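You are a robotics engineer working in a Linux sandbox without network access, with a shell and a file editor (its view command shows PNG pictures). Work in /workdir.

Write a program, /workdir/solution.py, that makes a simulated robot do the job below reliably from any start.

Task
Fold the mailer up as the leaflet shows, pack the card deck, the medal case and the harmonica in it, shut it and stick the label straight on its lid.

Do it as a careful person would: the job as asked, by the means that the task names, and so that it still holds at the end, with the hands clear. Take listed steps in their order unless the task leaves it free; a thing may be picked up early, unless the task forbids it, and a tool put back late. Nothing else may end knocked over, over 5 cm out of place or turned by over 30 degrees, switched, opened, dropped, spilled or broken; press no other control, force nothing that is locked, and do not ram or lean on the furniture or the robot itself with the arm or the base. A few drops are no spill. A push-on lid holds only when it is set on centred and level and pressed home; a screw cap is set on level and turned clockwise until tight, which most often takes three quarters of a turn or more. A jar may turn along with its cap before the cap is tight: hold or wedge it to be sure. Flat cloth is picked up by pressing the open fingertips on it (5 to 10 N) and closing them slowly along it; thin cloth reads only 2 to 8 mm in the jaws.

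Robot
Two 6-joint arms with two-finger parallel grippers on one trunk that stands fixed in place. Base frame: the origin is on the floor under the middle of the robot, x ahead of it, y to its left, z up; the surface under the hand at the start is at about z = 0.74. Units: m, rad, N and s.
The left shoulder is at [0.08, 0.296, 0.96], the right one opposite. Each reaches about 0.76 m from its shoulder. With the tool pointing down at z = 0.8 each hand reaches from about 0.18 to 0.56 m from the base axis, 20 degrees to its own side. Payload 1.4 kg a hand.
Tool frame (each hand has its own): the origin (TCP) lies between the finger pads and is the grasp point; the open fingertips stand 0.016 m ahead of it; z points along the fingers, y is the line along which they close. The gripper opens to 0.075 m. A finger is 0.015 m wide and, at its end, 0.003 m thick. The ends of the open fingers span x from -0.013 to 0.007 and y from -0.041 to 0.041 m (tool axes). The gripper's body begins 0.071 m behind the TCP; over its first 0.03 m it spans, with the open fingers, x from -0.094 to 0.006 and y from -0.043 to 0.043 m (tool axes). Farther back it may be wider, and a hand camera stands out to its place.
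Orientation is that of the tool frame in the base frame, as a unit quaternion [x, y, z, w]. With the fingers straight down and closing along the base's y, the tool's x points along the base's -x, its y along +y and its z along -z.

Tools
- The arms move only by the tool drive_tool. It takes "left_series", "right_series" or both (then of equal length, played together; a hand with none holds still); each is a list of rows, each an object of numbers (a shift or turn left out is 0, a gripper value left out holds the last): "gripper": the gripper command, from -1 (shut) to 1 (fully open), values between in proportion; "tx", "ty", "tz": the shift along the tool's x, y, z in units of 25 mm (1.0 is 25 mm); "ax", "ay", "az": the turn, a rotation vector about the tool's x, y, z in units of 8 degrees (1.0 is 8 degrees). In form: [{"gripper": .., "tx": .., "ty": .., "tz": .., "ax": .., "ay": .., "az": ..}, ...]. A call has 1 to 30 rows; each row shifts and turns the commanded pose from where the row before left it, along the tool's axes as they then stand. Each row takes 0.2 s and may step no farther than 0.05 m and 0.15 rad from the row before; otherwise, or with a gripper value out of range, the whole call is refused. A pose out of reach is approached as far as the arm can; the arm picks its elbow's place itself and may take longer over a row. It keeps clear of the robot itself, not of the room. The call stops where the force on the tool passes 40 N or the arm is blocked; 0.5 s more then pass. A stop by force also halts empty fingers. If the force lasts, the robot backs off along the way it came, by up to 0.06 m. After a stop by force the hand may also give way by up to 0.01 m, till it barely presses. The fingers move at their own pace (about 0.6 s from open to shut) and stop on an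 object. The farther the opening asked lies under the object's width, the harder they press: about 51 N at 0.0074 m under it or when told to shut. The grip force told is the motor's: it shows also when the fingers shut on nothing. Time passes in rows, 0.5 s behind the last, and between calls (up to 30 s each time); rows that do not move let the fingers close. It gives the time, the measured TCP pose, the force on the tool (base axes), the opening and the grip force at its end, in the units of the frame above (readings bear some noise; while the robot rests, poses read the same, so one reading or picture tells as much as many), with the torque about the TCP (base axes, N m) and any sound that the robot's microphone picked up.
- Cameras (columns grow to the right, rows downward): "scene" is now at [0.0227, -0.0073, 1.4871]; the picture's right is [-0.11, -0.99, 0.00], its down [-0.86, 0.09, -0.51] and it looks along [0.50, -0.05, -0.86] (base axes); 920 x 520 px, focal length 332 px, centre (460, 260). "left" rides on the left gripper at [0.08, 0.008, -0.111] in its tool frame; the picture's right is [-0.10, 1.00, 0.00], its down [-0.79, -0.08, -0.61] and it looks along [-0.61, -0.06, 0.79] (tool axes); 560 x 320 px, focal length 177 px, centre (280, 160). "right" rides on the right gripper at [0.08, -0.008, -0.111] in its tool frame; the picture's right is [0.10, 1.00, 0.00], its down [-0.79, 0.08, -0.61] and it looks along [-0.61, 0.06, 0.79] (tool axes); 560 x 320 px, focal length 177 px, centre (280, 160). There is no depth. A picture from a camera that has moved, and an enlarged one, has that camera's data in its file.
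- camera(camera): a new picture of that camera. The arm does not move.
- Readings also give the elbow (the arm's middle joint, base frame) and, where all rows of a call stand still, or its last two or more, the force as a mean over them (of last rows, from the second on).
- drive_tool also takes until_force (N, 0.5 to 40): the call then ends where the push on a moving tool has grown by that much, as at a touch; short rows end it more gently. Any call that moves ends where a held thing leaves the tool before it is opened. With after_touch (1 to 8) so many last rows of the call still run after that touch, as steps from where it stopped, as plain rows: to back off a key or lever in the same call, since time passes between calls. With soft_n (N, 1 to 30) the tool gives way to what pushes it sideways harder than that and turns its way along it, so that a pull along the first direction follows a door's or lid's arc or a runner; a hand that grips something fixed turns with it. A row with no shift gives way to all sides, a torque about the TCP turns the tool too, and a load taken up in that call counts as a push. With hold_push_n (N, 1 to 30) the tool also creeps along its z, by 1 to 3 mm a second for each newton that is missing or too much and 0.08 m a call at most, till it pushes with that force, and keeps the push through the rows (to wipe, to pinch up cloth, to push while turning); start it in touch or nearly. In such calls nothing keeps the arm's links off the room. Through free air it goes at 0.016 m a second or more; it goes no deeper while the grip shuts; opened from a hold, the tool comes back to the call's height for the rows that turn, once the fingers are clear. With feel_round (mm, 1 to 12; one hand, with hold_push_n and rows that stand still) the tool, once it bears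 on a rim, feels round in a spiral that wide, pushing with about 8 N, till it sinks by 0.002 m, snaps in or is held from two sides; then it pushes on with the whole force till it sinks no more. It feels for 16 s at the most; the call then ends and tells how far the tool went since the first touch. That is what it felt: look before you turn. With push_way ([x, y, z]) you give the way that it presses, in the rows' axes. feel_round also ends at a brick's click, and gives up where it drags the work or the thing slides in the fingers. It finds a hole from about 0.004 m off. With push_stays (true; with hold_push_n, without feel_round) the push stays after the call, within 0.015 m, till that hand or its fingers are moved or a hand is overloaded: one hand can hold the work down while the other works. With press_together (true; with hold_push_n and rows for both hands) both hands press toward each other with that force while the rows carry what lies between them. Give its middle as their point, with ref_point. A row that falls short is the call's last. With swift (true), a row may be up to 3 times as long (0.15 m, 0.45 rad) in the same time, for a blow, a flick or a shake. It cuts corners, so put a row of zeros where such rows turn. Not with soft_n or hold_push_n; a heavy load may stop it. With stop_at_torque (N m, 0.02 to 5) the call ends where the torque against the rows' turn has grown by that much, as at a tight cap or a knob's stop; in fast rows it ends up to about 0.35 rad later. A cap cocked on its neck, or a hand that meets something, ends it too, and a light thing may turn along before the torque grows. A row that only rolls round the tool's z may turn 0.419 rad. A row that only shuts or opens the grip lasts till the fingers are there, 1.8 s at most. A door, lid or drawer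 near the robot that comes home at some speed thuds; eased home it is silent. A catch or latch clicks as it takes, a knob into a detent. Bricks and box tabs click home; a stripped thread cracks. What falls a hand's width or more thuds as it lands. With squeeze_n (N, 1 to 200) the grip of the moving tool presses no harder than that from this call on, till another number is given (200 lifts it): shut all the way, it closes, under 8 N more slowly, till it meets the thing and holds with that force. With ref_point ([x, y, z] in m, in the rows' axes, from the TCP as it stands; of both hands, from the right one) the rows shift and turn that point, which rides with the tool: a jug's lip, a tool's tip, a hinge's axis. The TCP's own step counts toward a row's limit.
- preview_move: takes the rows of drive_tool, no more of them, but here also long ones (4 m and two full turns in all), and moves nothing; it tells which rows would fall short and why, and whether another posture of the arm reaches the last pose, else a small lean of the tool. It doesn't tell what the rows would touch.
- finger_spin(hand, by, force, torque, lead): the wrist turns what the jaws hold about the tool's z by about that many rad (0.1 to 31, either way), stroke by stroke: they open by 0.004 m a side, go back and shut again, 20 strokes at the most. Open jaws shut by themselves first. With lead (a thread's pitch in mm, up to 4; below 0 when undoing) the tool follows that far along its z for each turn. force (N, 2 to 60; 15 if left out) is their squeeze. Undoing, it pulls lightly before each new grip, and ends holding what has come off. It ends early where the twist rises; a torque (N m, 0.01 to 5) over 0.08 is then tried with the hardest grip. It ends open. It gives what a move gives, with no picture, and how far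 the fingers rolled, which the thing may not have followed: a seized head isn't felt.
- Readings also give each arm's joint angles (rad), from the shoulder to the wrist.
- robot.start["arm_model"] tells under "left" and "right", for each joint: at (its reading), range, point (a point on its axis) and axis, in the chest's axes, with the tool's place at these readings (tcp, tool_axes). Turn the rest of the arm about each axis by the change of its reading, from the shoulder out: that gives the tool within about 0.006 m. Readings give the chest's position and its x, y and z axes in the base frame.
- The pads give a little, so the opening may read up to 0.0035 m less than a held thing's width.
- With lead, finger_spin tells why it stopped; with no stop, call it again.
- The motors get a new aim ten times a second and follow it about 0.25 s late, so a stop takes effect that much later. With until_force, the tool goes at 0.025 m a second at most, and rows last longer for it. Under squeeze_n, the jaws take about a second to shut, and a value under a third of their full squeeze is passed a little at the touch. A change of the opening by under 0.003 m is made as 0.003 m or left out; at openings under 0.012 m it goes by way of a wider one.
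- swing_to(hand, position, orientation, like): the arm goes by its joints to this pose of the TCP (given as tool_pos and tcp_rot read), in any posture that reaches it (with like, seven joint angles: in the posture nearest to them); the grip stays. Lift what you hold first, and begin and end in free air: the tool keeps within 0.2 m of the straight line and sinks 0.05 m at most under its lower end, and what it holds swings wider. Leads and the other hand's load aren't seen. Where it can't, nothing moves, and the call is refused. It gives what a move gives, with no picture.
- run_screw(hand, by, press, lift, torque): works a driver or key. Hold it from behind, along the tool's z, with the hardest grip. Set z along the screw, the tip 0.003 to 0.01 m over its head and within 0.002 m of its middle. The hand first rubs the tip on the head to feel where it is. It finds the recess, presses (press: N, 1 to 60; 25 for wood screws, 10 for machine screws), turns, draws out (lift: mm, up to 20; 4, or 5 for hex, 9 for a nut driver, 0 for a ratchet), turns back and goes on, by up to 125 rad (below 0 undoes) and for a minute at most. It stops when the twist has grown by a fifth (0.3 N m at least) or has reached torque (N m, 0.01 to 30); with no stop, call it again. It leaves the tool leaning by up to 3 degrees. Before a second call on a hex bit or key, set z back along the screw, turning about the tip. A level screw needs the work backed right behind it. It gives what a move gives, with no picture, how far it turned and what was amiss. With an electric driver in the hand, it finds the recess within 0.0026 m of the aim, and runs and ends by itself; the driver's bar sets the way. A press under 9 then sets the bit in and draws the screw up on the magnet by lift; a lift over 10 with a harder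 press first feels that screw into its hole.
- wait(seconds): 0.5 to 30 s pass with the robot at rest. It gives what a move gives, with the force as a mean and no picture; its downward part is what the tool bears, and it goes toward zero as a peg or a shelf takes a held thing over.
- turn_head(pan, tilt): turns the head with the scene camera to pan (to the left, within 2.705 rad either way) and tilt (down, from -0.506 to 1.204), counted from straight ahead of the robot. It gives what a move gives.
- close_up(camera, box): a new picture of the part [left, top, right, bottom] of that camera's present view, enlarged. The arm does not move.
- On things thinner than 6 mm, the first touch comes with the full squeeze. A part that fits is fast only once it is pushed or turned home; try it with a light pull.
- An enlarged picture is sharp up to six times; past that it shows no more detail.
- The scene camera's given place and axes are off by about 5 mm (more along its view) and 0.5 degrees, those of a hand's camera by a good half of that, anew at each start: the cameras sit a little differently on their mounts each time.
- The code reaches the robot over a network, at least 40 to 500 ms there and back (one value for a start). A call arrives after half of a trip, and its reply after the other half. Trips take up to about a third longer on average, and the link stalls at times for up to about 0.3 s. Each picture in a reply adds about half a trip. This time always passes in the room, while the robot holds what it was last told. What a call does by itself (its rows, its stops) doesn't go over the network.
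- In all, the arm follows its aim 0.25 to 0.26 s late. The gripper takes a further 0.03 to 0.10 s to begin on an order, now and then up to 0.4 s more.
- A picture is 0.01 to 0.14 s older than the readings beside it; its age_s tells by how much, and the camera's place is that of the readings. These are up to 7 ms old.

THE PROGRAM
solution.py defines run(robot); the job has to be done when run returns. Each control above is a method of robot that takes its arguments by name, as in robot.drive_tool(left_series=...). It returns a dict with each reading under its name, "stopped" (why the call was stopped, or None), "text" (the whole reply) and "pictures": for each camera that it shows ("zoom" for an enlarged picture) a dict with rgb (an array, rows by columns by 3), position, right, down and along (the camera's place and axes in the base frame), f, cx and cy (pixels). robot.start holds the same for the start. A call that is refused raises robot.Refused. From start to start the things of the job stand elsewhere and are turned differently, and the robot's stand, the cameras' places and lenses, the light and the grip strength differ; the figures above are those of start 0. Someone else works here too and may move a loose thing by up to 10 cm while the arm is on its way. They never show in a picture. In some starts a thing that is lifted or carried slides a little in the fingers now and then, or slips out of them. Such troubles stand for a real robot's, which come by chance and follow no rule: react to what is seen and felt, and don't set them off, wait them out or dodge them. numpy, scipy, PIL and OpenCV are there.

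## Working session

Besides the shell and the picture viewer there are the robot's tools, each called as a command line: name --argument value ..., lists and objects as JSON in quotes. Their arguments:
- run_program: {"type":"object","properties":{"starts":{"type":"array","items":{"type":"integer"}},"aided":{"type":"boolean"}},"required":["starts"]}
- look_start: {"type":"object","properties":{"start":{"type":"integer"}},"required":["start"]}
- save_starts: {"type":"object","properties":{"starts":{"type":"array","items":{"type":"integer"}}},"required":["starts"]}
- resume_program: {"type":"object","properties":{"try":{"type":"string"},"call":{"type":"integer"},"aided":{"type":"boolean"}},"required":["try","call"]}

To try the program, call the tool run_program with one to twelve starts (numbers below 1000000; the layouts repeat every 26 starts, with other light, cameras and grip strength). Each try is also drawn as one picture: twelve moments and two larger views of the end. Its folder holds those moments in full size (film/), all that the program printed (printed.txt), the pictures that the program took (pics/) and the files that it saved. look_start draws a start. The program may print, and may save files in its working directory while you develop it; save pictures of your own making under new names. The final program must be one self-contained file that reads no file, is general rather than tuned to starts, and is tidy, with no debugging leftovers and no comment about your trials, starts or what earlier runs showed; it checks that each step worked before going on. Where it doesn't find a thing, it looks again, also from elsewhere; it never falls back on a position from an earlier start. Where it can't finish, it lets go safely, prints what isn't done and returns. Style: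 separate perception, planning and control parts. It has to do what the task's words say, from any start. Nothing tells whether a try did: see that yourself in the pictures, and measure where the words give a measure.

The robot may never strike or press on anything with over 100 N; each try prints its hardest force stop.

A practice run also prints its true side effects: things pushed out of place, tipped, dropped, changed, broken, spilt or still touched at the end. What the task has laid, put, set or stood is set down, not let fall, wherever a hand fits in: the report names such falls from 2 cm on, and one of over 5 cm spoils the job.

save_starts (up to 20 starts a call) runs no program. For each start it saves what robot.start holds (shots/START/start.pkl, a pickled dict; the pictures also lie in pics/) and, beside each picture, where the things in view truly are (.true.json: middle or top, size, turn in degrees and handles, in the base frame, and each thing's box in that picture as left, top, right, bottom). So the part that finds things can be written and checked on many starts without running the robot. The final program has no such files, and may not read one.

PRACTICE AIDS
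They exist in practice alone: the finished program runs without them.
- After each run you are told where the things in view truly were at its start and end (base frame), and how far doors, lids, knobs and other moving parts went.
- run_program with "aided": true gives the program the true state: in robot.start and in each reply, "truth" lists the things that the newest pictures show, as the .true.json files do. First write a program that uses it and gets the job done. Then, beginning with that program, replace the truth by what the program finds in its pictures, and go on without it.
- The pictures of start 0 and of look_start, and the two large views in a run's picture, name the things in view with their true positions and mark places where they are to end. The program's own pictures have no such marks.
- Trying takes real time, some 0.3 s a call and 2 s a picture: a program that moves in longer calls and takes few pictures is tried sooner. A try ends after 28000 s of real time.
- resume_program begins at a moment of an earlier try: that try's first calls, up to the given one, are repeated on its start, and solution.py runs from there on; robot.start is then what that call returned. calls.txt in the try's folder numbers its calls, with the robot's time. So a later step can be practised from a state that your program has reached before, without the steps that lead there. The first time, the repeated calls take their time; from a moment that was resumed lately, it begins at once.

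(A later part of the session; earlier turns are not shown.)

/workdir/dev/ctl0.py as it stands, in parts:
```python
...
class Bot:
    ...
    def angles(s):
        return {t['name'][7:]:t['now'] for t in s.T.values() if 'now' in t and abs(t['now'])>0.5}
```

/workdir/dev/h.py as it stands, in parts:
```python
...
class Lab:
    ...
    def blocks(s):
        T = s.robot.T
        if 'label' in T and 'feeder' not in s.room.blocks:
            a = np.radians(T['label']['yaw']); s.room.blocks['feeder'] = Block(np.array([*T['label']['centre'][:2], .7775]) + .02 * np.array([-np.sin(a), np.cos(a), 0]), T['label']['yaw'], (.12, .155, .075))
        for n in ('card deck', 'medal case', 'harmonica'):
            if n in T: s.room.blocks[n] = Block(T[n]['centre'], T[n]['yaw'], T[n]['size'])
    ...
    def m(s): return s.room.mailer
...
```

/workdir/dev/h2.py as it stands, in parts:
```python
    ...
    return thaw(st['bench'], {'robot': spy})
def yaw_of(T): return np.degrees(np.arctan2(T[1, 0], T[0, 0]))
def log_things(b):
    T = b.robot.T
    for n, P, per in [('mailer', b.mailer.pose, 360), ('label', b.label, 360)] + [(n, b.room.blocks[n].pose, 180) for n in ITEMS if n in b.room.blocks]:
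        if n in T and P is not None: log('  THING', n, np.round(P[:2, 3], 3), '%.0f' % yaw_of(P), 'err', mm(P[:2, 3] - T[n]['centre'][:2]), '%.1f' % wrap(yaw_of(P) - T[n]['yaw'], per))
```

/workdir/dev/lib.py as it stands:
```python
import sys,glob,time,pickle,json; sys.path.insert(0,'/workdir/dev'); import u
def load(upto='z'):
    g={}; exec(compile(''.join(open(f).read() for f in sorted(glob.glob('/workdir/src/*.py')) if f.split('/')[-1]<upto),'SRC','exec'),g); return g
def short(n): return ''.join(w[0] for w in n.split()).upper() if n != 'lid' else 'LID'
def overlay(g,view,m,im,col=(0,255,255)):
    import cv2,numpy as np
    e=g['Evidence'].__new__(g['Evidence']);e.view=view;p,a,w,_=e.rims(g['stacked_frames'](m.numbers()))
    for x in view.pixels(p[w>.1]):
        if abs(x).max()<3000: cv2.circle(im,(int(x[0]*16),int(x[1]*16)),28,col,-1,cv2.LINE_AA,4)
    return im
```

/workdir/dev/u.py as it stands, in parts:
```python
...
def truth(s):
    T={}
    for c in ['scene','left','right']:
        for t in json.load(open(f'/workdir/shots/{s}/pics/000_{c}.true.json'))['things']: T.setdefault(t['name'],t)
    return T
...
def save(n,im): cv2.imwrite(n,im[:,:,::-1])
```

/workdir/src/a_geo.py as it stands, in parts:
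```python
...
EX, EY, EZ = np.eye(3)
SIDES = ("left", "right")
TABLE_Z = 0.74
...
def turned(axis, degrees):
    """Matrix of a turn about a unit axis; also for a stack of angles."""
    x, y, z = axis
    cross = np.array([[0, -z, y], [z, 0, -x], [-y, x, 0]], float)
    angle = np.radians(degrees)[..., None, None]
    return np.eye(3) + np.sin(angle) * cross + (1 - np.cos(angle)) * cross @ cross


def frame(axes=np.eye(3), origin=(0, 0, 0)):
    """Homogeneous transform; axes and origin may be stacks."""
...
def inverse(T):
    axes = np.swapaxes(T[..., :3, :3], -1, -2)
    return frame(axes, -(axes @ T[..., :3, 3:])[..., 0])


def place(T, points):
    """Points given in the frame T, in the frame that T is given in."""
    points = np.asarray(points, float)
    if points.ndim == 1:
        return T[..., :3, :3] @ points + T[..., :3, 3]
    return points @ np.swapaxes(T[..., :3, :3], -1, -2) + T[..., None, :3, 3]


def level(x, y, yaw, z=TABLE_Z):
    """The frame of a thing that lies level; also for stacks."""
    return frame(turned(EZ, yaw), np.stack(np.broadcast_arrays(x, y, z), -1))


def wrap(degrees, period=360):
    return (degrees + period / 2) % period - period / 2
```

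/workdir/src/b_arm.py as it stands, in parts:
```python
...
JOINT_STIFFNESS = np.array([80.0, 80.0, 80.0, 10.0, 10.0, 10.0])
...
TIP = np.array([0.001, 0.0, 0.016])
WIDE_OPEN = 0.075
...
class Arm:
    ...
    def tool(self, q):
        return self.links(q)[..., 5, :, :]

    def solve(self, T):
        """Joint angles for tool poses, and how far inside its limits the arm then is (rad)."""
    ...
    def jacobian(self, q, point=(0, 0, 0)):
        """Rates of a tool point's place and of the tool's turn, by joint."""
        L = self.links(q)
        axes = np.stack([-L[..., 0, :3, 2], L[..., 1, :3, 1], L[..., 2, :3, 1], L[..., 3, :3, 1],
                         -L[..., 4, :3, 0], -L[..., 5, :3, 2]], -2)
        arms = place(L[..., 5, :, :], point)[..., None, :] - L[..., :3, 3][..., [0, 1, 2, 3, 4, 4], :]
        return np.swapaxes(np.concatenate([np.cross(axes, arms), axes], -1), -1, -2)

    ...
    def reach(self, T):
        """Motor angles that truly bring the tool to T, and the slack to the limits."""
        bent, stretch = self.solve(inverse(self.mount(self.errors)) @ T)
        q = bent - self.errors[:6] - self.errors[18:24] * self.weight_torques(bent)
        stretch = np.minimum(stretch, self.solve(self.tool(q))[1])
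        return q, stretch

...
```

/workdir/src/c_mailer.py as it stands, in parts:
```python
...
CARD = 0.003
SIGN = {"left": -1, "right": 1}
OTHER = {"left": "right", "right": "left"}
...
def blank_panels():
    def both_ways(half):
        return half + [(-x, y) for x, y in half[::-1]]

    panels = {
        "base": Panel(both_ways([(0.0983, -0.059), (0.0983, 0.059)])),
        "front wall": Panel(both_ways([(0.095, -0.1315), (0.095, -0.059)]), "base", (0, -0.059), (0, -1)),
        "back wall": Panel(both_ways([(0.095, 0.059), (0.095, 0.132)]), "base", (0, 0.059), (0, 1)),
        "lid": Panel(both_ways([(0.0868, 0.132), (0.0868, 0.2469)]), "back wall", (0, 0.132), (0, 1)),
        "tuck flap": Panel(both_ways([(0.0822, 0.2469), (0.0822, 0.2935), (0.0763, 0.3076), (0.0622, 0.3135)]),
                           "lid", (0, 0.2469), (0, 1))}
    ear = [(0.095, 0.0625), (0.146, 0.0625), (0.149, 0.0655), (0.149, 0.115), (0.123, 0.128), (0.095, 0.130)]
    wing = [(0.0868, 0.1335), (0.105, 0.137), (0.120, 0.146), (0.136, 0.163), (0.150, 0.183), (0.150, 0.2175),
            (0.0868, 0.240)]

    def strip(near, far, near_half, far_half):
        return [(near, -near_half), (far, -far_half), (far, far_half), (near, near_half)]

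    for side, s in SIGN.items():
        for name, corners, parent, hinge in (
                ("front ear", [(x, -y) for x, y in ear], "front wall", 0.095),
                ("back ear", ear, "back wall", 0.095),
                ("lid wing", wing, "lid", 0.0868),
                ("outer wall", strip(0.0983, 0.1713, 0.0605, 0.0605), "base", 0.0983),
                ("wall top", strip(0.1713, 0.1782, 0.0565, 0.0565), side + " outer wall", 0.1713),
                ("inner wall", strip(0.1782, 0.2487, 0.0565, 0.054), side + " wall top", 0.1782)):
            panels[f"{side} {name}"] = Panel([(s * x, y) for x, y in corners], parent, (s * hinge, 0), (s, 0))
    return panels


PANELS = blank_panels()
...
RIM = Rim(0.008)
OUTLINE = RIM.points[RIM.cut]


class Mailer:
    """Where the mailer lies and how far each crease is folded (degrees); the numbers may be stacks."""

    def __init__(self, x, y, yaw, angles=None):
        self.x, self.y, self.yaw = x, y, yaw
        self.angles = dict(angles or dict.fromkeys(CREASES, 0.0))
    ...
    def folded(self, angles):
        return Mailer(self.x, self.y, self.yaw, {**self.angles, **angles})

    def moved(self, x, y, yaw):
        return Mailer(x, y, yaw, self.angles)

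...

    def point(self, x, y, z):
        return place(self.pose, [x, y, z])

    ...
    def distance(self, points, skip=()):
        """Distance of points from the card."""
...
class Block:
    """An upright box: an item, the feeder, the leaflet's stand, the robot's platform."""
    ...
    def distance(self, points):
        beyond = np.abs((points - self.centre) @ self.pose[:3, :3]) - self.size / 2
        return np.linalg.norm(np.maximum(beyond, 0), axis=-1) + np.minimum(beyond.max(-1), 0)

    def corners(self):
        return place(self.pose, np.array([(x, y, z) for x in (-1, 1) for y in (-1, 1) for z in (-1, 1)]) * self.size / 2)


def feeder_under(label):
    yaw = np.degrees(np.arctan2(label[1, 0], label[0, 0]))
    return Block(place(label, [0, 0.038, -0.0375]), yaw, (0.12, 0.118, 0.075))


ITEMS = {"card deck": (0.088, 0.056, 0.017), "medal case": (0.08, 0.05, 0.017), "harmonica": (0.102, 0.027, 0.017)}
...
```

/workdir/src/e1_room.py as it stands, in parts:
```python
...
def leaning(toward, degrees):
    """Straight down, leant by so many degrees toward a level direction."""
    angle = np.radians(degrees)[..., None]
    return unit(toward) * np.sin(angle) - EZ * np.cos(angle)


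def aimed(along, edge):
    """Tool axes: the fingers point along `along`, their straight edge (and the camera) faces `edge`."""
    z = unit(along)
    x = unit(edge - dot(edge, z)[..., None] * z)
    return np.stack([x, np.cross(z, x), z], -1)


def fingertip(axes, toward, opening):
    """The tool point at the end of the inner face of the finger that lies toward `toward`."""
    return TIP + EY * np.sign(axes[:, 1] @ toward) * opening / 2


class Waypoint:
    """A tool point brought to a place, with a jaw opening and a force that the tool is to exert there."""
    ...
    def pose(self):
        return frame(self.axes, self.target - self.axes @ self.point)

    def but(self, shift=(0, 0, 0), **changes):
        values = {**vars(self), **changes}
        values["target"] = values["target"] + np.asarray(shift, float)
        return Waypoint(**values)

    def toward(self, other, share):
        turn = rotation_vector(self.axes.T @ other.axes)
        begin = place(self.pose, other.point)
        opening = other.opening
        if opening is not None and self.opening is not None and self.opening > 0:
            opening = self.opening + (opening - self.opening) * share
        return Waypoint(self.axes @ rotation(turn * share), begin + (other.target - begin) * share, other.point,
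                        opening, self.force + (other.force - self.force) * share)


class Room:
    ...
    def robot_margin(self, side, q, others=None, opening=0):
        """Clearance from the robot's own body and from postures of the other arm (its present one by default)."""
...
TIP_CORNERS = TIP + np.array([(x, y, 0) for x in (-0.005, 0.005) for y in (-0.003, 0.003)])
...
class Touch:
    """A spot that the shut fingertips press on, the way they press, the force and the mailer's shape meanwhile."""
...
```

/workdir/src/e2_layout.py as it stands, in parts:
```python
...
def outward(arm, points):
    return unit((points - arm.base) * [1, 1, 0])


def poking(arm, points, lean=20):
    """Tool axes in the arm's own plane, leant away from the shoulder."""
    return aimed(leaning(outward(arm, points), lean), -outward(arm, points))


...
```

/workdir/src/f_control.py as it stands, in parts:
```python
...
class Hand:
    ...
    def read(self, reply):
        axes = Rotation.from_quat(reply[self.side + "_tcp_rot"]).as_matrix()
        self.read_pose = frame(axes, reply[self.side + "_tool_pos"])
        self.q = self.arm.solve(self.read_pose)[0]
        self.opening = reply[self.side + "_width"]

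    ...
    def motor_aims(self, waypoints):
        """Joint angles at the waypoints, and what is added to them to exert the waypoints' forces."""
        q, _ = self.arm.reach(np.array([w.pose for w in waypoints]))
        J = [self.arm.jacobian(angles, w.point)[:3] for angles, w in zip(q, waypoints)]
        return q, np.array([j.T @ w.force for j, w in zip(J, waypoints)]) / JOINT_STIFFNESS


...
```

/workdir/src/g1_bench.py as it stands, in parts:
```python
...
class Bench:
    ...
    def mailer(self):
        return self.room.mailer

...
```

```bash
cd /workdir && python3 - <<'E'
def sub(p,a,b,n=1):
    p='/workdir/src/'+p;s=open(p).read();assert a in s,(p,a);open(p,'w').write(s.replace(a,b,n))
sub('c_mailer.py','''    def point(self, x, y, z):''','''    def lying(self):
        """The panels that lie flat on the table."""
        return [name for name, T in self.frames().items() if T[2, 2] > 0.998 and T[2, 3] < TABLE_Z + 0.02]

    def point(self, x, y, z):''')
sub('c_mailer.py','''OUTLINE = RIM.points[RIM.cut]
''','''OUTLINE = RIM.points[RIM.cut]


def spots_on(names, step, inset=0.0):
    """A grid of points on some panels of the flat blank."""
    grid = np.stack(np.meshgrid(np.arange(-0.27, 0.27, step), np.arange(-0.12, 0.32, step), 0.0), -1).reshape(-1, 3)
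    return grid[np.min([PANELS[name].outside(grid) for name in names], axis=0) < -inset]
''')
sub('c_mailer.py','''def feeder_under(label):
    yaw = np.degrees(np.arctan2(label[1, 0], label[0, 0]))
    return Block(place(label, [0, 0.038, -0.0375]), yaw, (0.12, 0.118, 0.075))''','''def feeder_under(label):
    return Block(place(label, [0, 0.038, -0.0375]), yaw_of(label), (0.12, 0.118, 0.075))''')
sub('a_geo.py','''def wrap(''','''def yaw_of(T):
    return np.degrees(np.arctan2(T[..., 1, 0], T[..., 0, 0]))


def ramp(rows, step):
    """Rows filled in between the given ones, about `step` apart in their first column."""
    rows = np.array(rows, float)
    firsts = np.linspace(rows[0, 0], rows[-1, 0], int((rows[-1, 0] - rows[0, 0]) / step) + 2)
    return np.transpose([np.interp(firsts, rows[:, 0], column) for column in rows.T])


def wrap(''')
sub('e1_room.py','''    def toward(self, other, share):''','''    def slack(self, shift=(0, 0, 0), **changes):
        """The same without a force."""
        return self.but(shift, force=(0, 0, 0), **changes)

    def drawn_back(self, distance, **changes):
        return self.slack(-distance * self.axes[:, 2], **changes)

    def toward(self, other, share):''')
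s=open('/workdir/src/e1_room.py').read()
s+='''

HOLD_AXES = np.array([aimed(leaning(turned(EZ, way) @ EX, lean), turned(EZ, way + roll) @ EX)
                      for lean in (10, 20, 30, 40) for way in range(0, 360, 20) for roll in range(0, 360, 30)])


def some(things, count):
    return [things[k] for k in np.linspace(0, len(things) - 1, count).round().astype(int)]


def postures_on(hand, path, count=5):
    """Commanded joint angles and openings here and there along a path."""
    path = some(path, count)
    return [(q, w.opening or 0) for q, w in zip(sum(hand.motor_aims(path)), path)]


def plan_hold(room, side, spots, shapes, others, force):
    """How to press the card down at one of some spots, clear of its shapes and of the other arm's postures."""
    arm = room.hands[side].arm
    axes, spots = np.tile(HOLD_AXES, (len(spots), 1, 1)), np.repeat(spots, len(HOLD_AXES), 0)
    q, slack = arm.reach(frame(axes, spots - axes @ TIP))
    give = -arm.jacobian(q, TIP)[:, 2] / JOINT_STIFFNESS
    forces = np.minimum(force, 0.2 / np.abs(give).max(1))
    aims = q + give * forces[:, None]
    margin = np.minimum(np.minimum(slack, arm.solve(arm.tool(aims))[1]) * 0.08, 0.025)

    def from_things(k):
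        gaps = room.gaps(side, q[k], 0, skip=["mailer", "arm"])
        return np.min([body if name == "table" else np.minimum(tips + 0.008, body) for name, (tips, body) in gaps.items()], 0)

    def from_card(k):
        gaps = [room.gaps(side, q[k], 0, shape, shape.lying() + ["arm"])["mailer"] for shape in shapes]
        return np.min([np.minimum(tips + 0.008, body) for tips, body in gaps], 0)

    def from_robot(k):
        return np.minimum(room.robot_margin(side, q[k], others), room.robot_margin(side, aims[k], others))

    live = np.flatnonzero(slack > 0.15)
    if len(live) == 0:
        return None
    for clearance in (from_things, from_robot, from_card):
        margin[live] = np.minimum(margin[live], clearance(live))
        live = live[np.argsort(-margin[live] - 0.0005 * forces[live])[:max(60, len(live) // 2)]]
    best = live[np.argmax((margin + 0.0005 * forces - 0.004 * axes[:, 2, 2] - 0.001 * np.abs(q[:, 5]))[live])]
    return Waypoint(axes[best], spots[best], opening=0, force=-forces[best] * EZ)
'''
open('/workdir/src/e1_room.py','w').write(s)
E
cat > src/e2_strokes.py <<'E'


# ======================================================================
# Planning: strokes that fold the walls
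# ======================================================================
# Card keeps a fold only after it has been bent far past it, so each crease is first lifted, then folded over.
# A stroke is a list of waypoints; its tables of rows begin with the angle of the fold.

YIELD_MOMENT = 0.22
WALL_EDGES = {"back wall": ("left lid wing", (-0.104, 0.234)), "front wall": ("front wall", (0.04, -0.1315))}
WALL_HANDS = {"back wall": "left", "front wall": "right"}
ROLL = (" outer wall", " wall top", " inner wall")
PALM = np.array([0.006, 0.0, -0.071])
CORNER = 0.005 * EX


def hand_axes(inward, lean, camera, tilt):
    """The jaws close along `inward` and the fingers lean that way; the hand tilts toward the side `camera`."""
    return aimed(leaning(inward, lean), camera) @ turned(EY, -tilt)


def past_edge(T, edge, outward, slope, depth):
    """The place on a panel's outer side that a fingertip reaches when it goes `depth` past the edge."""
    return place(T, [*edge, -CARD / 2]) + depth * (slope if slope @ T[:3, 2] < 0 else -T[:3, :3] @ outward)


def edge_height(mailer, panel, edge):
    return place(mailer.frames()[panel], [*edge, -CARD / 2])[2] - TABLE_Z


def onward(first, rows):
    """A table of rows that starts from the present fold."""
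    return [first] + [row for row in rows if row[0] > first[0] + 5]


def wall_lift(mailer, wall):
    """One finger catches the edge, by friction if it still lies flat, and lifts the wall upright."""
    (panel, edge), crease, angle = WALL_EDGES[wall], PANELS[wall], max(mailer.angles[wall], 0)
    push, tilt, skew, top, sideways = {"back wall": (5, 33, 24, 90, 0.36), "front wall": (6.5, 0, 0, 85, 0)}[wall]
    inward, camera = mailer.way(*-crease.outward), mailer.way(SIGN[WALL_HANDS[wall]], 0, 0)
    height = edge_height(mailer, panel, edge)
    depth, lean = (0, 10) if height < 0.009 else (min(0.016, (height - 0.003) * 1.1), 24)
    rows = onward((angle, lean, depth, push, skew), [
        (20, lean, depth, push, skew), (35, 24, depth, 0.8 * push, skew), (45, 28, depth, 0.5 * push, skew),
        (62, 28, 0.018, 0, 0.8 * skew), (top, 28, 0.018, 0, 0.3 * skew)])
    path = []
    for angle, lean, depth, push, skew in ramp(rows, 4):
        frames = mailer.folded({wall: angle}).frames()
        along, normal = frames[wall][:3, :3] @ crease.outward, frames[wall][:3, 2]
        axes = turned(normal, skew) @ hand_axes(inward, lean, camera, tilt)
        lever = (np.array([*edge, 0]) - crease.hinge) @ crease.outward
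        force = normal * YIELD_MOMENT * min(1, angle / 14) / lever + push * (sideways * mailer.way(1, 0, 0) - along)
        tip = past_edge(frames[panel], edge, crease.outward, leaning(inward, lean), depth)
        path.append(Waypoint(axes, tip, fingertip(axes, -inward, 0.04) + CORNER * (tilt > 0), 0.04, force))
    return path


def wall_overfold(mailer, wall):
    """The shut fingers shove a raised wall far over; rows: angle, lean, tilt, x, depth, share of the moment."""
    (panel, (x, y)), crease = WALL_EDGES[wall], PANELS[wall]
    inward, camera = mailer.way(*-crease.outward), mailer.way(SIGN[WALL_HANDS[wall]], 0, 0)
    if wall == "back wall":
        rows = onward((mailer.angles[wall], 32, 30, x, 0.018, 0), [
            (80, 32, 30, x, 0.018, 0.8), (98, 32, 25, -0.1, 0.022, 1), (122, 30, 15, -0.06, 0.116, 1.1),
            (140, 22, 5, -0.05, 0.116, 1.4), (142, 22, 5, -0.05, 0.116, 2.3)])
    else:
        rows = onward((mailer.angles[wall], 35, 0, x, 0.018, 0), [
            (80, 32, 0, x, 0.016, 0.8), (140, 30, 0, x, 0.014, 1.4), (142, 30, 0, x, 0.014, 2.5)])
    path = []
    for angle, lean, tilt, x, depth, share in ramp(rows, 5):
        frames = mailer.folded({wall: angle}).frames()
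        axes = hand_axes(inward, lean, camera, tilt)
        tip = past_edge(frames[panel], (x, y), crease.outward, leaning(inward, lean - 17), depth)
        lever = (place(inverse(frames[wall]), tip) - crease.hinge) @ crease.outward
        path.append(Waypoint(axes, tip, fingertip(axes, inward, 0.006) + CORNER * min(tilt / 10, 1), 0,
                             frames[wall][:3, 2] * YIELD_MOMENT * share / lever))
    return path


def wall_pinch(mailer, side, force=0):
    """A hand's hold on the top of the front wall, by which it moves the box or holds it down."""
    x, tilt, camera = {"left": (-0.055, 42, -1), "right": (0.05, 15, 1)}[side]
    T = mailer.frames()["front wall"]
    axes = aimed(T[:3, 1], mailer.way(camera, 0, 0)) @ turned(EY, -tilt)
    return Waypoint(axes, place(T, [x, -0.1195, 0]), (0, 0, 0), 0, -force * EZ)


def ear_touches(mailer, ear, top):
    """Touches that swing an ear round; they are low, so that the wall gives way little."""
    crease, start = PANELS[ear], mailer.angles[ear]
    spot = np.array([0.139 * crease.outward[0], 0.074 if crease.parent == "back wall" else -0.074, -CARD / 2])
    touches = []
    for angle in np.r_[start - 18, np.linspace(start, top, 19)]:
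        giving = np.interp(angle, [0, 90, 140], [0, 3, 4]) * (crease.parent == "back wall")
        shape = mailer.folded({ear: angle, "back wall": mailer.angles["back wall"] + giving})
        T = shape.frames()[ear]
        force = 1.7 * np.clip((angle - start + 5) / 25, 0, 1) * (T[:3, 2] + EZ * np.interp(angle, [50, 90, 130], [0.3, 0, -0.2]))
        touches.append(Touch(place(T, spot), T[:3, 2], force, shape if touches else mailer))
    return touches


def ear_pinch(mailer, side, wall, angle, opening):
    """A hold on the top of a back ear, by which the back wall is drawn upright."""
    ear = side + " back ear"
    T = mailer.folded({"back wall": wall, ear: angle}).frames()[ear]
    axes = aimed(-T[:3, 1], T[:3, 0] * SIGN[side]) @ turned(EY, -36)
    return Waypoint(axes, place(T, [SIGN[side] * 0.132, 0.113, 0]), (0, 0, 0), opening)


def rolled(mailer, side, outer, top, total):
    return mailer.folded(dict(zip((side + part for part in ROLL), (outer, top, total - outer - top))))


def roll_angle(mailer, side):
    """How far the side's three creases are folded in all."""
    return sum(mailer.angles[side + part] for part in ROLL)


def side_roll(mailer, side):
    """One finger lifts the side by its edge and leads it over the ears.

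    Rows: angles in all, of the outer wall and of its top; lean, depth, push along and across the card, opening."""
    inward, camera, edge = mailer.way(-SIGN[side], 0, 0), mailer.way(0, -1, 0), (SIGN[side] * 0.2487, 0)
    height = edge_height(mailer, side + " inner wall", edge)
    depth, lean = (0, 10) if height < 0.008 else (min(0.016, height - 0.003), 24)
    now = (roll_angle(mailer, side), mailer.angles[side + " outer wall"], mailer.angles[side + " wall top"])
    rows = onward((*now, lean, depth, 5, 0, 0.048), [
        (25, 13, 6, lean, depth, 5, 1, 0.048), (45, 30, 8, 24, depth + 0.005, 2.5, 1, 0.048),
        (62, 48, 8, 28, 0.042, 0, 1.3, 0.048), (104, 90, 8, 28, 0.042, 0, 1.5, 0.048),
        (120, 90, 20, 28, 0.042, 0, 4, 0.048), (188, 90, 86, 20, 0.042, 0, 5, 0.048), (205, 90, 88, 10, 0.042, -1, 5, 0.04)])
    path, totals = [], []
    for total, outer, top, lean, depth, push, lift, opening in ramp(rows, 4):
        T = rolled(mailer, side, outer, top, total).frames()[side + " inner wall"]
        axes, opening = hand_axes(inward, lean, camera, 26), round(opening / 0.004) * 0.004
        point = fingertip(axes, -inward, opening + 0.006 * np.clip((total + lean - 150) / 60, 0, 1)) + CORNER
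        tip = past_edge(T, edge, EX * SIGN[side], leaning(inward, lean), depth)
        path.append(Waypoint(axes, tip, point, opening, T[:3, 2] * lift - T[:3, 0] * SIGN[side] * push))
        totals.append(total)
    return path, np.array(totals)


def side_clasp(mailer, side):
    """The jaws straddle the rolled side, set its outer wall upright and close its inner wall down on the ears."""
    sign, inward, camera = SIGN[side], mailer.way(-SIGN[side], 0, 0), mailer.way(0, -1, 0)
    outer = mailer.angles[side + " outer wall"]
    bend = roll_angle(mailer, side) - outer
    most_lean = np.interp(bend, [70, 100], [42, 62])
    rows = [(outer + bend, outer, 0.005, 0.007), (outer + bend + 8, min(outer + 8, 90), 0, 0.007),
            (max(90, outer + 9) + bend, 90, -0.002, 0.006), (max(210, 104 + bend), 90, -0.002, 0)]
    path = []
    for total, outer, gap, lift in ramp(rows, 8):
        frames = rolled(mailer, side, outer, min(0.8 * (total - outer), 50 + (total - outer) / 4), total).frames()
        outside = place(frames[side + " outer wall"], [sign * 0.148, 0.008, -CARD / 2 - gap])
        inside, up = place(frames[side + " inner wall"], [sign * 0.212, 0.008, -CARD / 2]), -frames[side + " inner wall"][:3, 2]
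        span = inside + up * lift - outside
        lean, opening = np.degrees(np.arctan2(span[2], span @ inward)), min(np.linalg.norm(span), WIDE_OPEN)
        axes = hand_axes(inward, min(lean, most_lean), camera, 26)
        tip = inside + up * (lift * np.clip((most_lean - lean) / 8 + 1, 0, 1) + max(gap, 0))
        path.append(Waypoint(axes, tip, fingertip(axes, inward, opening), opening))
    for bend, z, tilt in ((130, 0.046, 28), (140, 0.038, 32), (150, 0.03, 36), (158, 0.024, 40)):
        axes, slant = hand_axes(inward, 0, camera, tilt), np.radians(180 - bend)
        opening = 0.0084 + (0.074 - z) * np.tan(slant) + 0.0015 / np.cos(slant)
        path.append(Waypoint(axes, mailer.point(sign * 0.098, 0.008, z), fingertip(axes, -inward, opening), opening))
    return path


def side_closing(mailer, side):
    """Round the foot of the clasped side with open jaws; shut there; the palm on the wall's top."""
    sign, inward, camera = SIGN[side], mailer.way(-SIGN[side], 0, 0), mailer.way(0, -1, 0)
    low = hand_axes(inward, 0, camera, 38)
    return (Waypoint(low, mailer.point(sign * 0.084, 0.024, 0.016), opening=0.036),
            Waypoint(low, mailer.point(sign * 0.095, 0.024, 0.016), opening=0),
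            Waypoint(hand_axes(inward, 0, camera, 40), mailer.point(sign * 0.095, -0.034, 0.076), PALM, 0))


def top_press(mailer, side):
    """The slanted edge of the shut fingers on the top of a side wall."""
    inward = mailer.way(-SIGN[side], 0, 0)
    return Waypoint(aimed(leaning(inward, 38), inward), mailer.point(SIGN[side] * 0.091, 0, 0.078), (-0.016, 0, 0.004), 0)
E
mv src/e2_layout.py src/e5_layout.py
cat >> src/e5_layout.py <<'E'


def tool_margin(room, side, poses, opening, skip=()):
    """How freely the arm takes these tool poses (m): its reach, and its gaps to all but the table and the other arm."""
    q, slack = room.hands[side].arm.reach(poses.reshape(-1, 4, 4))
    margin = np.minimum(slack * 0.08, 0.02)
    live = margin > -0.005
    if live.any():
        gaps = room.gaps(side, q[live], opening, skip=[*skip, "arm"])
        del gaps["table"]
        margin[live] = np.minimum(margin[live], np.min([np.minimum(*pair) for pair in gaps.values()], axis=0))
    return margin.reshape(poses.shape[:-2])


def fixed_gap(room, points):
    return np.min([block.distance(points) for name, block in room.blocks.items() if name not in ITEMS], axis=0)


def choose_station(room, wanted, footprint, work):
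    """The pose nearest to a wanted one where the mailer's footprint and the hands' paths for some work find room."""
    shifts = np.stack(np.meshgrid(np.arange(-0.06, 0.04, 0.015), np.arange(-0.03, 0.2, 0.015), np.arange(-20, 21, 10)), -1)
    shifts = shifts.reshape(-1, 3)
    numbers = wanted.numbers()[:3] + shifts
    poses = level(*numbers.T, wanted.pose[2, 3])
    tips = place(inverse(wanted.pose), [w.target for _, path in work for w in path])
    support = place(poses, np.r_[tips[tips[:, 2] < 0.005], PANELS["base"].corners])
    lack = np.maximum(0.02 - fixed_gap(room, place(poses, footprint)).min(1), 0)
    lack += np.maximum(room.table.outside(support).max(1) + 0.015, 0)
    for side, path in work:
        tools = poses[:, None] @ inverse(wanted.pose) @ np.array([w.pose for w in some(path, min(len(path), 5))])
        margin = tool_margin(room, side, tools, path[0].opening, ["mailer", *ITEMS])
        lack += np.maximum(0.012 - margin.min(1), 0)
    cost = 20 * lack + np.linalg.norm(shifts * [1.5, 1, 0.003], axis=1)
    return wanted.moved(*numbers[np.argmin(cost)])


def walls_work(mailer):
    lifted = mailer.folded({"back wall": 35, "front wall": 35})
    return [(WALL_HANDS[wall], path) for wall in WALL_HANDS for path in (wall_lift(mailer, wall), wall_overfold(lifted, wall))]


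def side_work(mailer, side):
    return [(side, side_roll(mailer, side)[0]), (side, side_clasp(rolled(mailer, side, 50, 48, 110), side)),
            (side, side_closing(mailer, side)), (OTHER[side], [wall_pinch(mailer, OTHER[side])])]


def plan_stations(room):
    """Where the mailer is to lie for its long walls and for each side; and the ground that this work covers."""
    upright = {"back wall": 88, "front wall": 88}
    sides = spots_on([side + part for side in SIDES for part in ROLL] + ["base"], 0.01)
    swept = np.concatenate([spots_on(PANELS, 0.01)] + [sides @ turned(EZ, turn).T for turn in (-13, -26, -39)])
    stations, covered = {}, []
    for name, wanted, footprint, work in (
            ("walls", Mailer(0.413, 0.002, -51), swept, walls_work),
            ("left", Mailer(0.4, 0.036, -90).folded(upright), sides, lambda mailer: side_work(mailer, "left")),
            ("right", Mailer(0.39, 0, -90).folded(upright), sides[sides[:, 0] > -0.1], lambda mailer: side_work(mailer, "right"))):
        stations[name] = station = choose_station(room, wanted, footprint, work(wanted))
        tips = np.array([place(w.pose, TIP) for _, path in work(station) for w in path])
        covered += [place(station.pose, footprint), *(tips[tips[:, 2] < TABLE_Z + 0.03] + 0.03 * way for way in (EX, -EX, EY, -EY))]
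    return stations, np.concatenate(covered)


def plan_slide(room, mailer, goal):
    """Poses, close together, by way of which the flat blank slides to a goal clear of things."""
    random, tries, middle = np.random.default_rng(0), 400, np.array([0, 0.052, 0])
    turn = wrap(goal.yaw - mailer.yaw)
    begin, end = (np.tile(np.r_[m.point(*middle)[:2], mailer.yaw], (tries, 1)) for m in (mailer, goal))
    end[:, 2] += turn - 360 * np.sign(turn) * (np.arange(tries) % 4 == 3)
    via = begin + (end - begin) * random.random((tries, 1))
    via[1:, :2] += random.normal(0, 0.07, (tries - 1, 2))
    scale = np.array([1, 1, 0.004])
    legs = [np.linalg.norm((b - a) * scale, axis=1) for a, b in ((begin, via), (via, end))]

    def poses_along(k, counts):
        rows = np.concatenate([np.linspace(begin[k], via[k], counts[0], endpoint=False), np.linspace(via[k], end[k], counts[1])])
        return level(*np.moveaxis(rows, -1, 0), mailer.pose[2, 3]) @ frame(origin=-middle)

    outlines = place(poses_along(slice(None), (10, 11)), OUTLINE[::3])
    cost = legs[0] + legs[1] + 5 * np.maximum(0.36 - via[:, 0], 0)
    for name, block in room.blocks.items():
        lack = np.maximum(0.03 - block.distance(outlines).min(-1), 0).mean(0)
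        cost += lack * (15 if name in ITEMS else 300)
    best = np.argmin(cost)
    poses = poses_along(best, (int(legs[0][best] / 0.02) + 1, int(legs[1][best] / 0.02) + 2))
    return [mailer.moved(*T[:2, 3], yaw_of(T)) for T in poses]


def plan_drag(room, stages):
    """Tracks for two fingertips, far apart on the flat card, that drag it through as many stages as they can."""
    lying = stages[0].lying()
    spots = spots_on(lying, 0.045, 0.014)
    tracks = place(np.array([stage.pose for stage in stages]), spots).swapaxes(0, 1)
    lasts, postures = {}, {}
    for side, hand in room.hands.items():
        axes = poking(hand.arm, tracks)
        poses = frame(axes, tracks - axes @ TIP)
        postures[side] = hand.arm.reach(poses.reshape(-1, 4, 4))[0].reshape(len(spots), -1, 6)
        free = (tool_margin(room, side, poses, 0, ["mailer"]) > 0.015) & (room.table.outside(tracks) < -0.015)
        lasts[side] = np.cumprod(free, axis=1).sum(1) - 1
    last = np.minimum(lasts["left"][:, None], lasts["right"])
    span = np.linalg.norm(spots[:, None] - spots, axis=-1)
    merit = np.where(last > 0, last / (len(stages) - 1) * np.clip((span - 0.1) / 0.2, 0, 1) ** 2 + 0.1 * span, 0)
    for i, j in zip(*np.unravel_index(np.argsort(-merit, axis=None)[:np.sum(merit > 0)], merit.shape)):
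        if all(room.robot_margin("left", postures["left"][i, k], [(postures["right"][j, k], 0)]) > 0.035
               for k in some(range(last[i, j] + 1), 4)):
            return {"left": tracks[i, :last[i, j] + 1], "right": tracks[j, :last[i, j] + 1]}
    return None


class Ground:
    """A map of how far each spot of the table is from some points."""

    STEP, CORNER = 0.005, np.array([-0.2, -1.0])

    def __init__(self, points):
        free = np.ones((300, 400), np.uint8)
        free[self.cells(points)] = 0
        self.map = cv2.distanceTransform(free, cv2.DIST_L2, 5) * self.STEP

    def cells(self, points):
        return tuple(np.moveaxis(np.clip((points[..., :2] - self.CORNER) / self.STEP, 0, [299, 399]).astype(int), -1, 0))

    def gap(self, poses, size):
        """How far an item of this size at these poses is from the points."""
        body = np.array([(x, y, 0) for x in np.linspace(-0.5, 0.5, 5) for y in (-0.5, 0, 0.5)]) * size
        return self.map[self.cells(place(poses, body))].min(-1)


PAD = np.array([-0.002, 0.0, 0.009])


def grasps_of(item):
    """Tool poses, in an item's frame, that take it across its width."""
    poses = []
    for flip in (0, 180):
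        for tilt in (-30, -15, 0, 12, 24, 36, 48):
            axes = aimed(-EZ, turned(EZ, flip) @ EX) @ turned(EY, -tilt)
            lowest = (axes @ (TIP_CORNERS - PAD).T)[2].min()
            poses.append(frame(axes, EZ * (0.003 - item.size[2] / 2 - lowest) - axes @ PAD))
    return np.array(poses)


def plan_transfer(room, name, places, costs, lift, skip=()):
    """The hand, grasp and place that suit best for moving an item to one of some places; and the margin (m)."""
    item, skip, plans = room.blocks[name], [name, *skip], []
    grasps = grasps_of(item)

    def margins(side, poses, opening, rise):
        return np.min([tool_margin(room, side, frame(origin=up * EZ) @ poses, opening, skip) for up in (0, rise / 2, rise)], 0)

    for side in SIDES:
        pick = margins(side, item.pose @ grasps, WIDE_OPEN, 0.035)
        usable = np.argsort(-pick)[:max(np.sum(pick > 0), 1)]
        put = margins(side, places[:, None] @ grasps[usable], item.size[1] + 0.012, lift)
        margin = np.minimum(pick[usable], put)
        merit = margin + 0.1 * (pick[usable] + put) - costs[:, None] + 0.005 * -SIGN[side] * item.centre[1]
        k, g = np.unravel_index(np.argmax(merit), merit.shape)
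        plans.append((merit[k, g], side, grasps[usable[g]], places[k], margin[k, g]))
    return max(plans, key=lambda plan: plan[0])[1:]


def parking_places(room, name, ground):
    """Poses on free ground for an item, lengthwise to an arm, and what speaks against each."""
    item = room.blocks[name]
    x, y, turn = (v.ravel() for v in np.meshgrid(np.arange(0.24, 0.67, 0.02), np.arange(-0.62, 0.63, 0.02), (-40, 0, 40, 180)))
    poses = level(x, y, np.degrees(np.arctan2(y - 0.3 * np.sign(y), x - 0.08)) + turn, item.centre[2])
    jaws = place(poses, np.array([(u, v, 0) for u in (-0.05, 0, 0.05) for v in (-0.045, 0.045)]))
    others = np.min([block.distance(jaws).min(1) for other, block in room.blocks.items() if other != name], axis=0)
    lack = np.maximum(0.035 - ground.gap(poses, item.size), 0) + np.maximum(0.025 - others, 0)
    lack += np.maximum(room.table.outside(jaws).max(1) + 0.025, 0)
    costs = lack + 0.02 * np.linalg.norm(poses[:, :2, 3] - item.centre[:2], axis=1) + 0.05 * np.maximum(x - 0.55, 0)
    best = np.argsort(costs)[:120]
    return poses[best], costs[best]
E
cat > dev/t.py <<'E'
from lib import *; g=load(); globals().update(g); np.set_printoptions(suppress=True,linewidth=200)
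from mock import mock_bench
ims=[]
for S in range(26):
    b=mock_bench(g,S);r=b.room;t=time.time();st,cov=plan_stations(r);t1=time.time()
    stages=plan_slide(r,r.mailer,st['walls']);G=Ground(np.concatenate([cov]+[place(s.pose,spots_on(PANELS,.01)) for s in stages]))
    row='%2d '%S+' '.join('(%.2f %+.2f %.0f)'%(m.x,m.y,m.yaw) for m in st.values())+' n%d fg%.0f'%(len(stages),1e3*min(fixed_gap(r,place(s.pose,OUTLINE)).min() for s in stages))
    im=np.zeros((300,400,3),np.uint8);im[G.map<.003]=(90,70,40)
    def draw(B,c): cv2.fillConvexPoly(im,cv2.convexHull(np.array(G.cells(B.corners()))[::-1].T.astype(np.int32)),c)
    draw(r.blocks['feeder'],(255,255,255));cv2.polylines(im,[np.array(G.cells(r.table.corners))[::-1].T.astype(np.int32)],True,(0,200,0))
    for n in ITEMS:
        B=r.blocks[n];draw(B,(255,0,0))
        if G.gap(B.pose,B.size)<.02:
            P,c=parking_places(r,n,G);side,gr,to,mg=plan_transfer(r,n,P,c,.035,r.mailer.lying());r.blocks[n]=Block(to[:3,3],yaw_of(to),B.size);draw(r.blocks[n],(0,160,255))
            row+=' | %s %s m%.0f g%.0f'%(n[0],side[0],mg*1e3,G.gap(to,B.size)*1e3)
    k=0;D=[]
    while k<len(stages)-1:
        tr=plan_drag(r,stages[k:])
        if tr is None: D.append(None);break
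        k+=len(tr['left'])-1;D.append('%d/%.2f'%(k,np.linalg.norm(tr['left'][0]-tr['right'][0])))
    print(row,D,'t%.0f+%.0f'%(t1-t,time.time()-t1),flush=True);ims.append(im[60:210,60:340][::-1,::-1])
u.save('t.png',np.vstack([np.hstack(ims[i:i+5]) for i in range(0,25,5)]))
E
cat > dev/mock.py <<'E'
import u,numpy as np
def mock_bench(g,S):
    st=u.start(S);T=u.truth(S)
    class R: start=st
    b=g['Bench'](R);r=b.room;Block=g['Block'];Z=.74
    r.table,depth=g['find_table'](b.eyes.scene);t=T['mailer'];r.mailer=g['Mailer'](*t['centre'][:2],t['yaw'])
    c=r.table.corners;r.table=g['Panel']([(x,y) for x,y in ((c[:,0].min(),c[:,1].min()),(1,c[:,1].min()),(1,c[:,1].max()),(c[:,0].min(),c[:,1].max()))])
    right,left=np.percentile(r.table.corners[:,1],[0,100])
    r.blocks.update({"leaflet": Block((max(depth,.74) + 0.1, 0, Z), 0, (0.2, 2, 0.5)),"left end": Block((0.5, max(left, 0.5) + 0.12, Z), 0, (2, 0.2, 2)),"right end": Block((0.5, min(right, -0.5) - 0.15, Z), 0, (2, 0.2, 0.2))})
    t=T['label'];b.label=g['level'](*t['centre'][:2],t['yaw'],.815);r.blocks['feeder']=g['feeder_under'](b.label)
    for n,s in g['ITEMS'].items(): r.blocks[n]=Block((*T[n]['centre'][:2],Z+.0085),T[n]['yaw'],s)
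    return b
E
sed -i '/^def yaw_of/d' dev/h2.py; cd dev; python3 t.py
```

```text
 0 (0.43 +0.08 -41) (0.40 +0.04 -90) (0.39 +0.00 -90) n30 fg-20 | c l m20 g41 ['9/0.28', '29/0.22'] t3+1
 1 (0.41 +0.00 -51) (0.40 +0.04 -90) (0.39 +0.00 -90) n6 fg33 | m l m-34 g41 | h r m20 g51 ['5/0.42'] t3+1
 2 (0.41 +0.00 -51) (0.40 +0.04 -90) (0.39 +0.00 -90) n10 fg41 | c l m20 g43 | m l m20 g44 ['9/0.42'] t3+1
 3 (0.41 +0.00 -51) (0.40 +0.04 -90) (0.39 +0.00 -90) n16 fg40 | m l m20 g36 ['14/0.28', '15/0.42'] t3+1
 4 (0.41 +0.00 -51) (0.40 +0.04 -90) (0.39 +0.00 -90) n22 fg29 | c l m20 g43 | m l m20 g50 ['14/0.25', '21/0.42'] t3+1
 5 (0.41 +0.00 -51) (0.40 +0.04 -90) (0.39 +0.00 -90) n12 fg26 | c l m20 g39 | m l m20 g36 ['11/0.42'] t3+1
 6 (0.41 +0.00 -51) (0.40 +0.04 -90) (0.38 +0.00 -90) n21 fg30 ['18/0.28', '20/0.42'] t3+1
 7 (0.41 +0.00 -51) (0.40 +0.04 -90) (0.39 +0.00 -90) n28 fg41 | m l m20 g38 ['12/0.25', '27/0.32'] t3+1
 8 (0.40 +0.03 -51) (0.40 +0.04 -90) (0.39 +0.00 -90) n40 fg9 | m l m20 g43 ['14/0.36', '33/0.25', '39/0.37'] t3+1
 9 (0.41 +0.00 -51) (0.40 +0.04 -90) (0.39 +0.00 -90) n18 fg35 | c l m20 g44 | m l m20 g51 | h r m20 g52 ['15/0.28', '17/0.42'] t3+1
10 (0.38 +0.12 -41) (0.39 +0.04 -100) (0.38 +0.00 -100) n18 fg21 | c l m20 g46 | m l m20 g35 | h r m20 g55 ['17/0.26'] t3+1
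11 (0.41 +0.00 -51) (0.40 +0.04 -90) (0.39 +0.00 -90) n7 fg41 | m l m-32 g39 | h r m20 g52 ['6/0.42'] t3+1
12 (0.41 +0.00 -51) (0.40 +0.04 -90) (0.39 +0.00 -90) n14 fg14 | h r m20 g45 ['13/0.42'] t3+1
13 (0.41 +0.02 -51) (0.40 +0.04 -90) (0.39 +0.00 -90) n21 fg27 | h r m20 g52 ['18/0.28', '20/0.42'] t4+1
14 (0.41 +0.00 -51) (0.40 +0.04 -90) (0.39 +0.00 -90) n17 fg45 | m l m20 g40 | h r m20 g48 ['10/0.25', '16/0.42'] t3+1
15 (0.41 +0.00 -51) (0.40 +0.04 -90) (0.39 +0.00 -90) n26 fg36 | m l m20 g36 ['15/0.25', '25/0.37'] t3+1
16 (0.41 +0.00 -51) (0.40 +0.04 -90) (0.39 +0.00 -90) n19 fg41 | c l m20 g42 | m l m20 g36 ['18/0.27'] t3+1
17 (0.41 +0.00 -51) (0.40 +0.04 -90) (0.39 +0.00 -90) n19 fg33 | m l m20 g44 ['18/0.28'] t3+1
18 (0.41 +0.00 -51) (0.40 +0.04 -90) (0.39 +0.00 -90) n12 fg41 | c l m20 g43 | h r m20 g38 ['10/0.28', '11/0.42'] t3+1
19 (0.41 +0.00 -51) (0.40 +0.04 -90) (0.39 +0.00 -90) n21 fg34 | c l m20 g43 | h r m20 g47 ['18/0.28', '20/0.42'] t3+1
20 (0.41 +0.00 -51) (0.40 +0.04 -90) (0.39 +0.00 -90) n8 fg41 | m l m20 g40 ['7/0.42'] t3+1
21 (0.40 +0.03 -51) (0.40 +0.04 -90) (0.39 +0.00 -90) n15 fg-1 ['14/0.35'] t4+1
22 (0.41 +0.00 -51) (0.40 +0.04 -90) (0.39 +0.00 -90) n8 fg41 ['7/0.42'] t4+1
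23 (0.41 +0.00 -51) (0.40 +0.04 -90) (0.39 +0.00 -90) n6 fg41 | c l m20 g46 ['5/0.42'] t3+1
24 (0.41 +0.00 -51) (0.40 +0.04 -90) (0.39 +0.00 -90) n20 fg-0 | c l m10 g43 ['2/0.28', '19/0.42'] t4+1
25 (0.40 +0.06 -51) (0.40 +0.05 -90) (0.39 +0.09 -90) n22 fg-43 ['21/0.32'] t3+1
```

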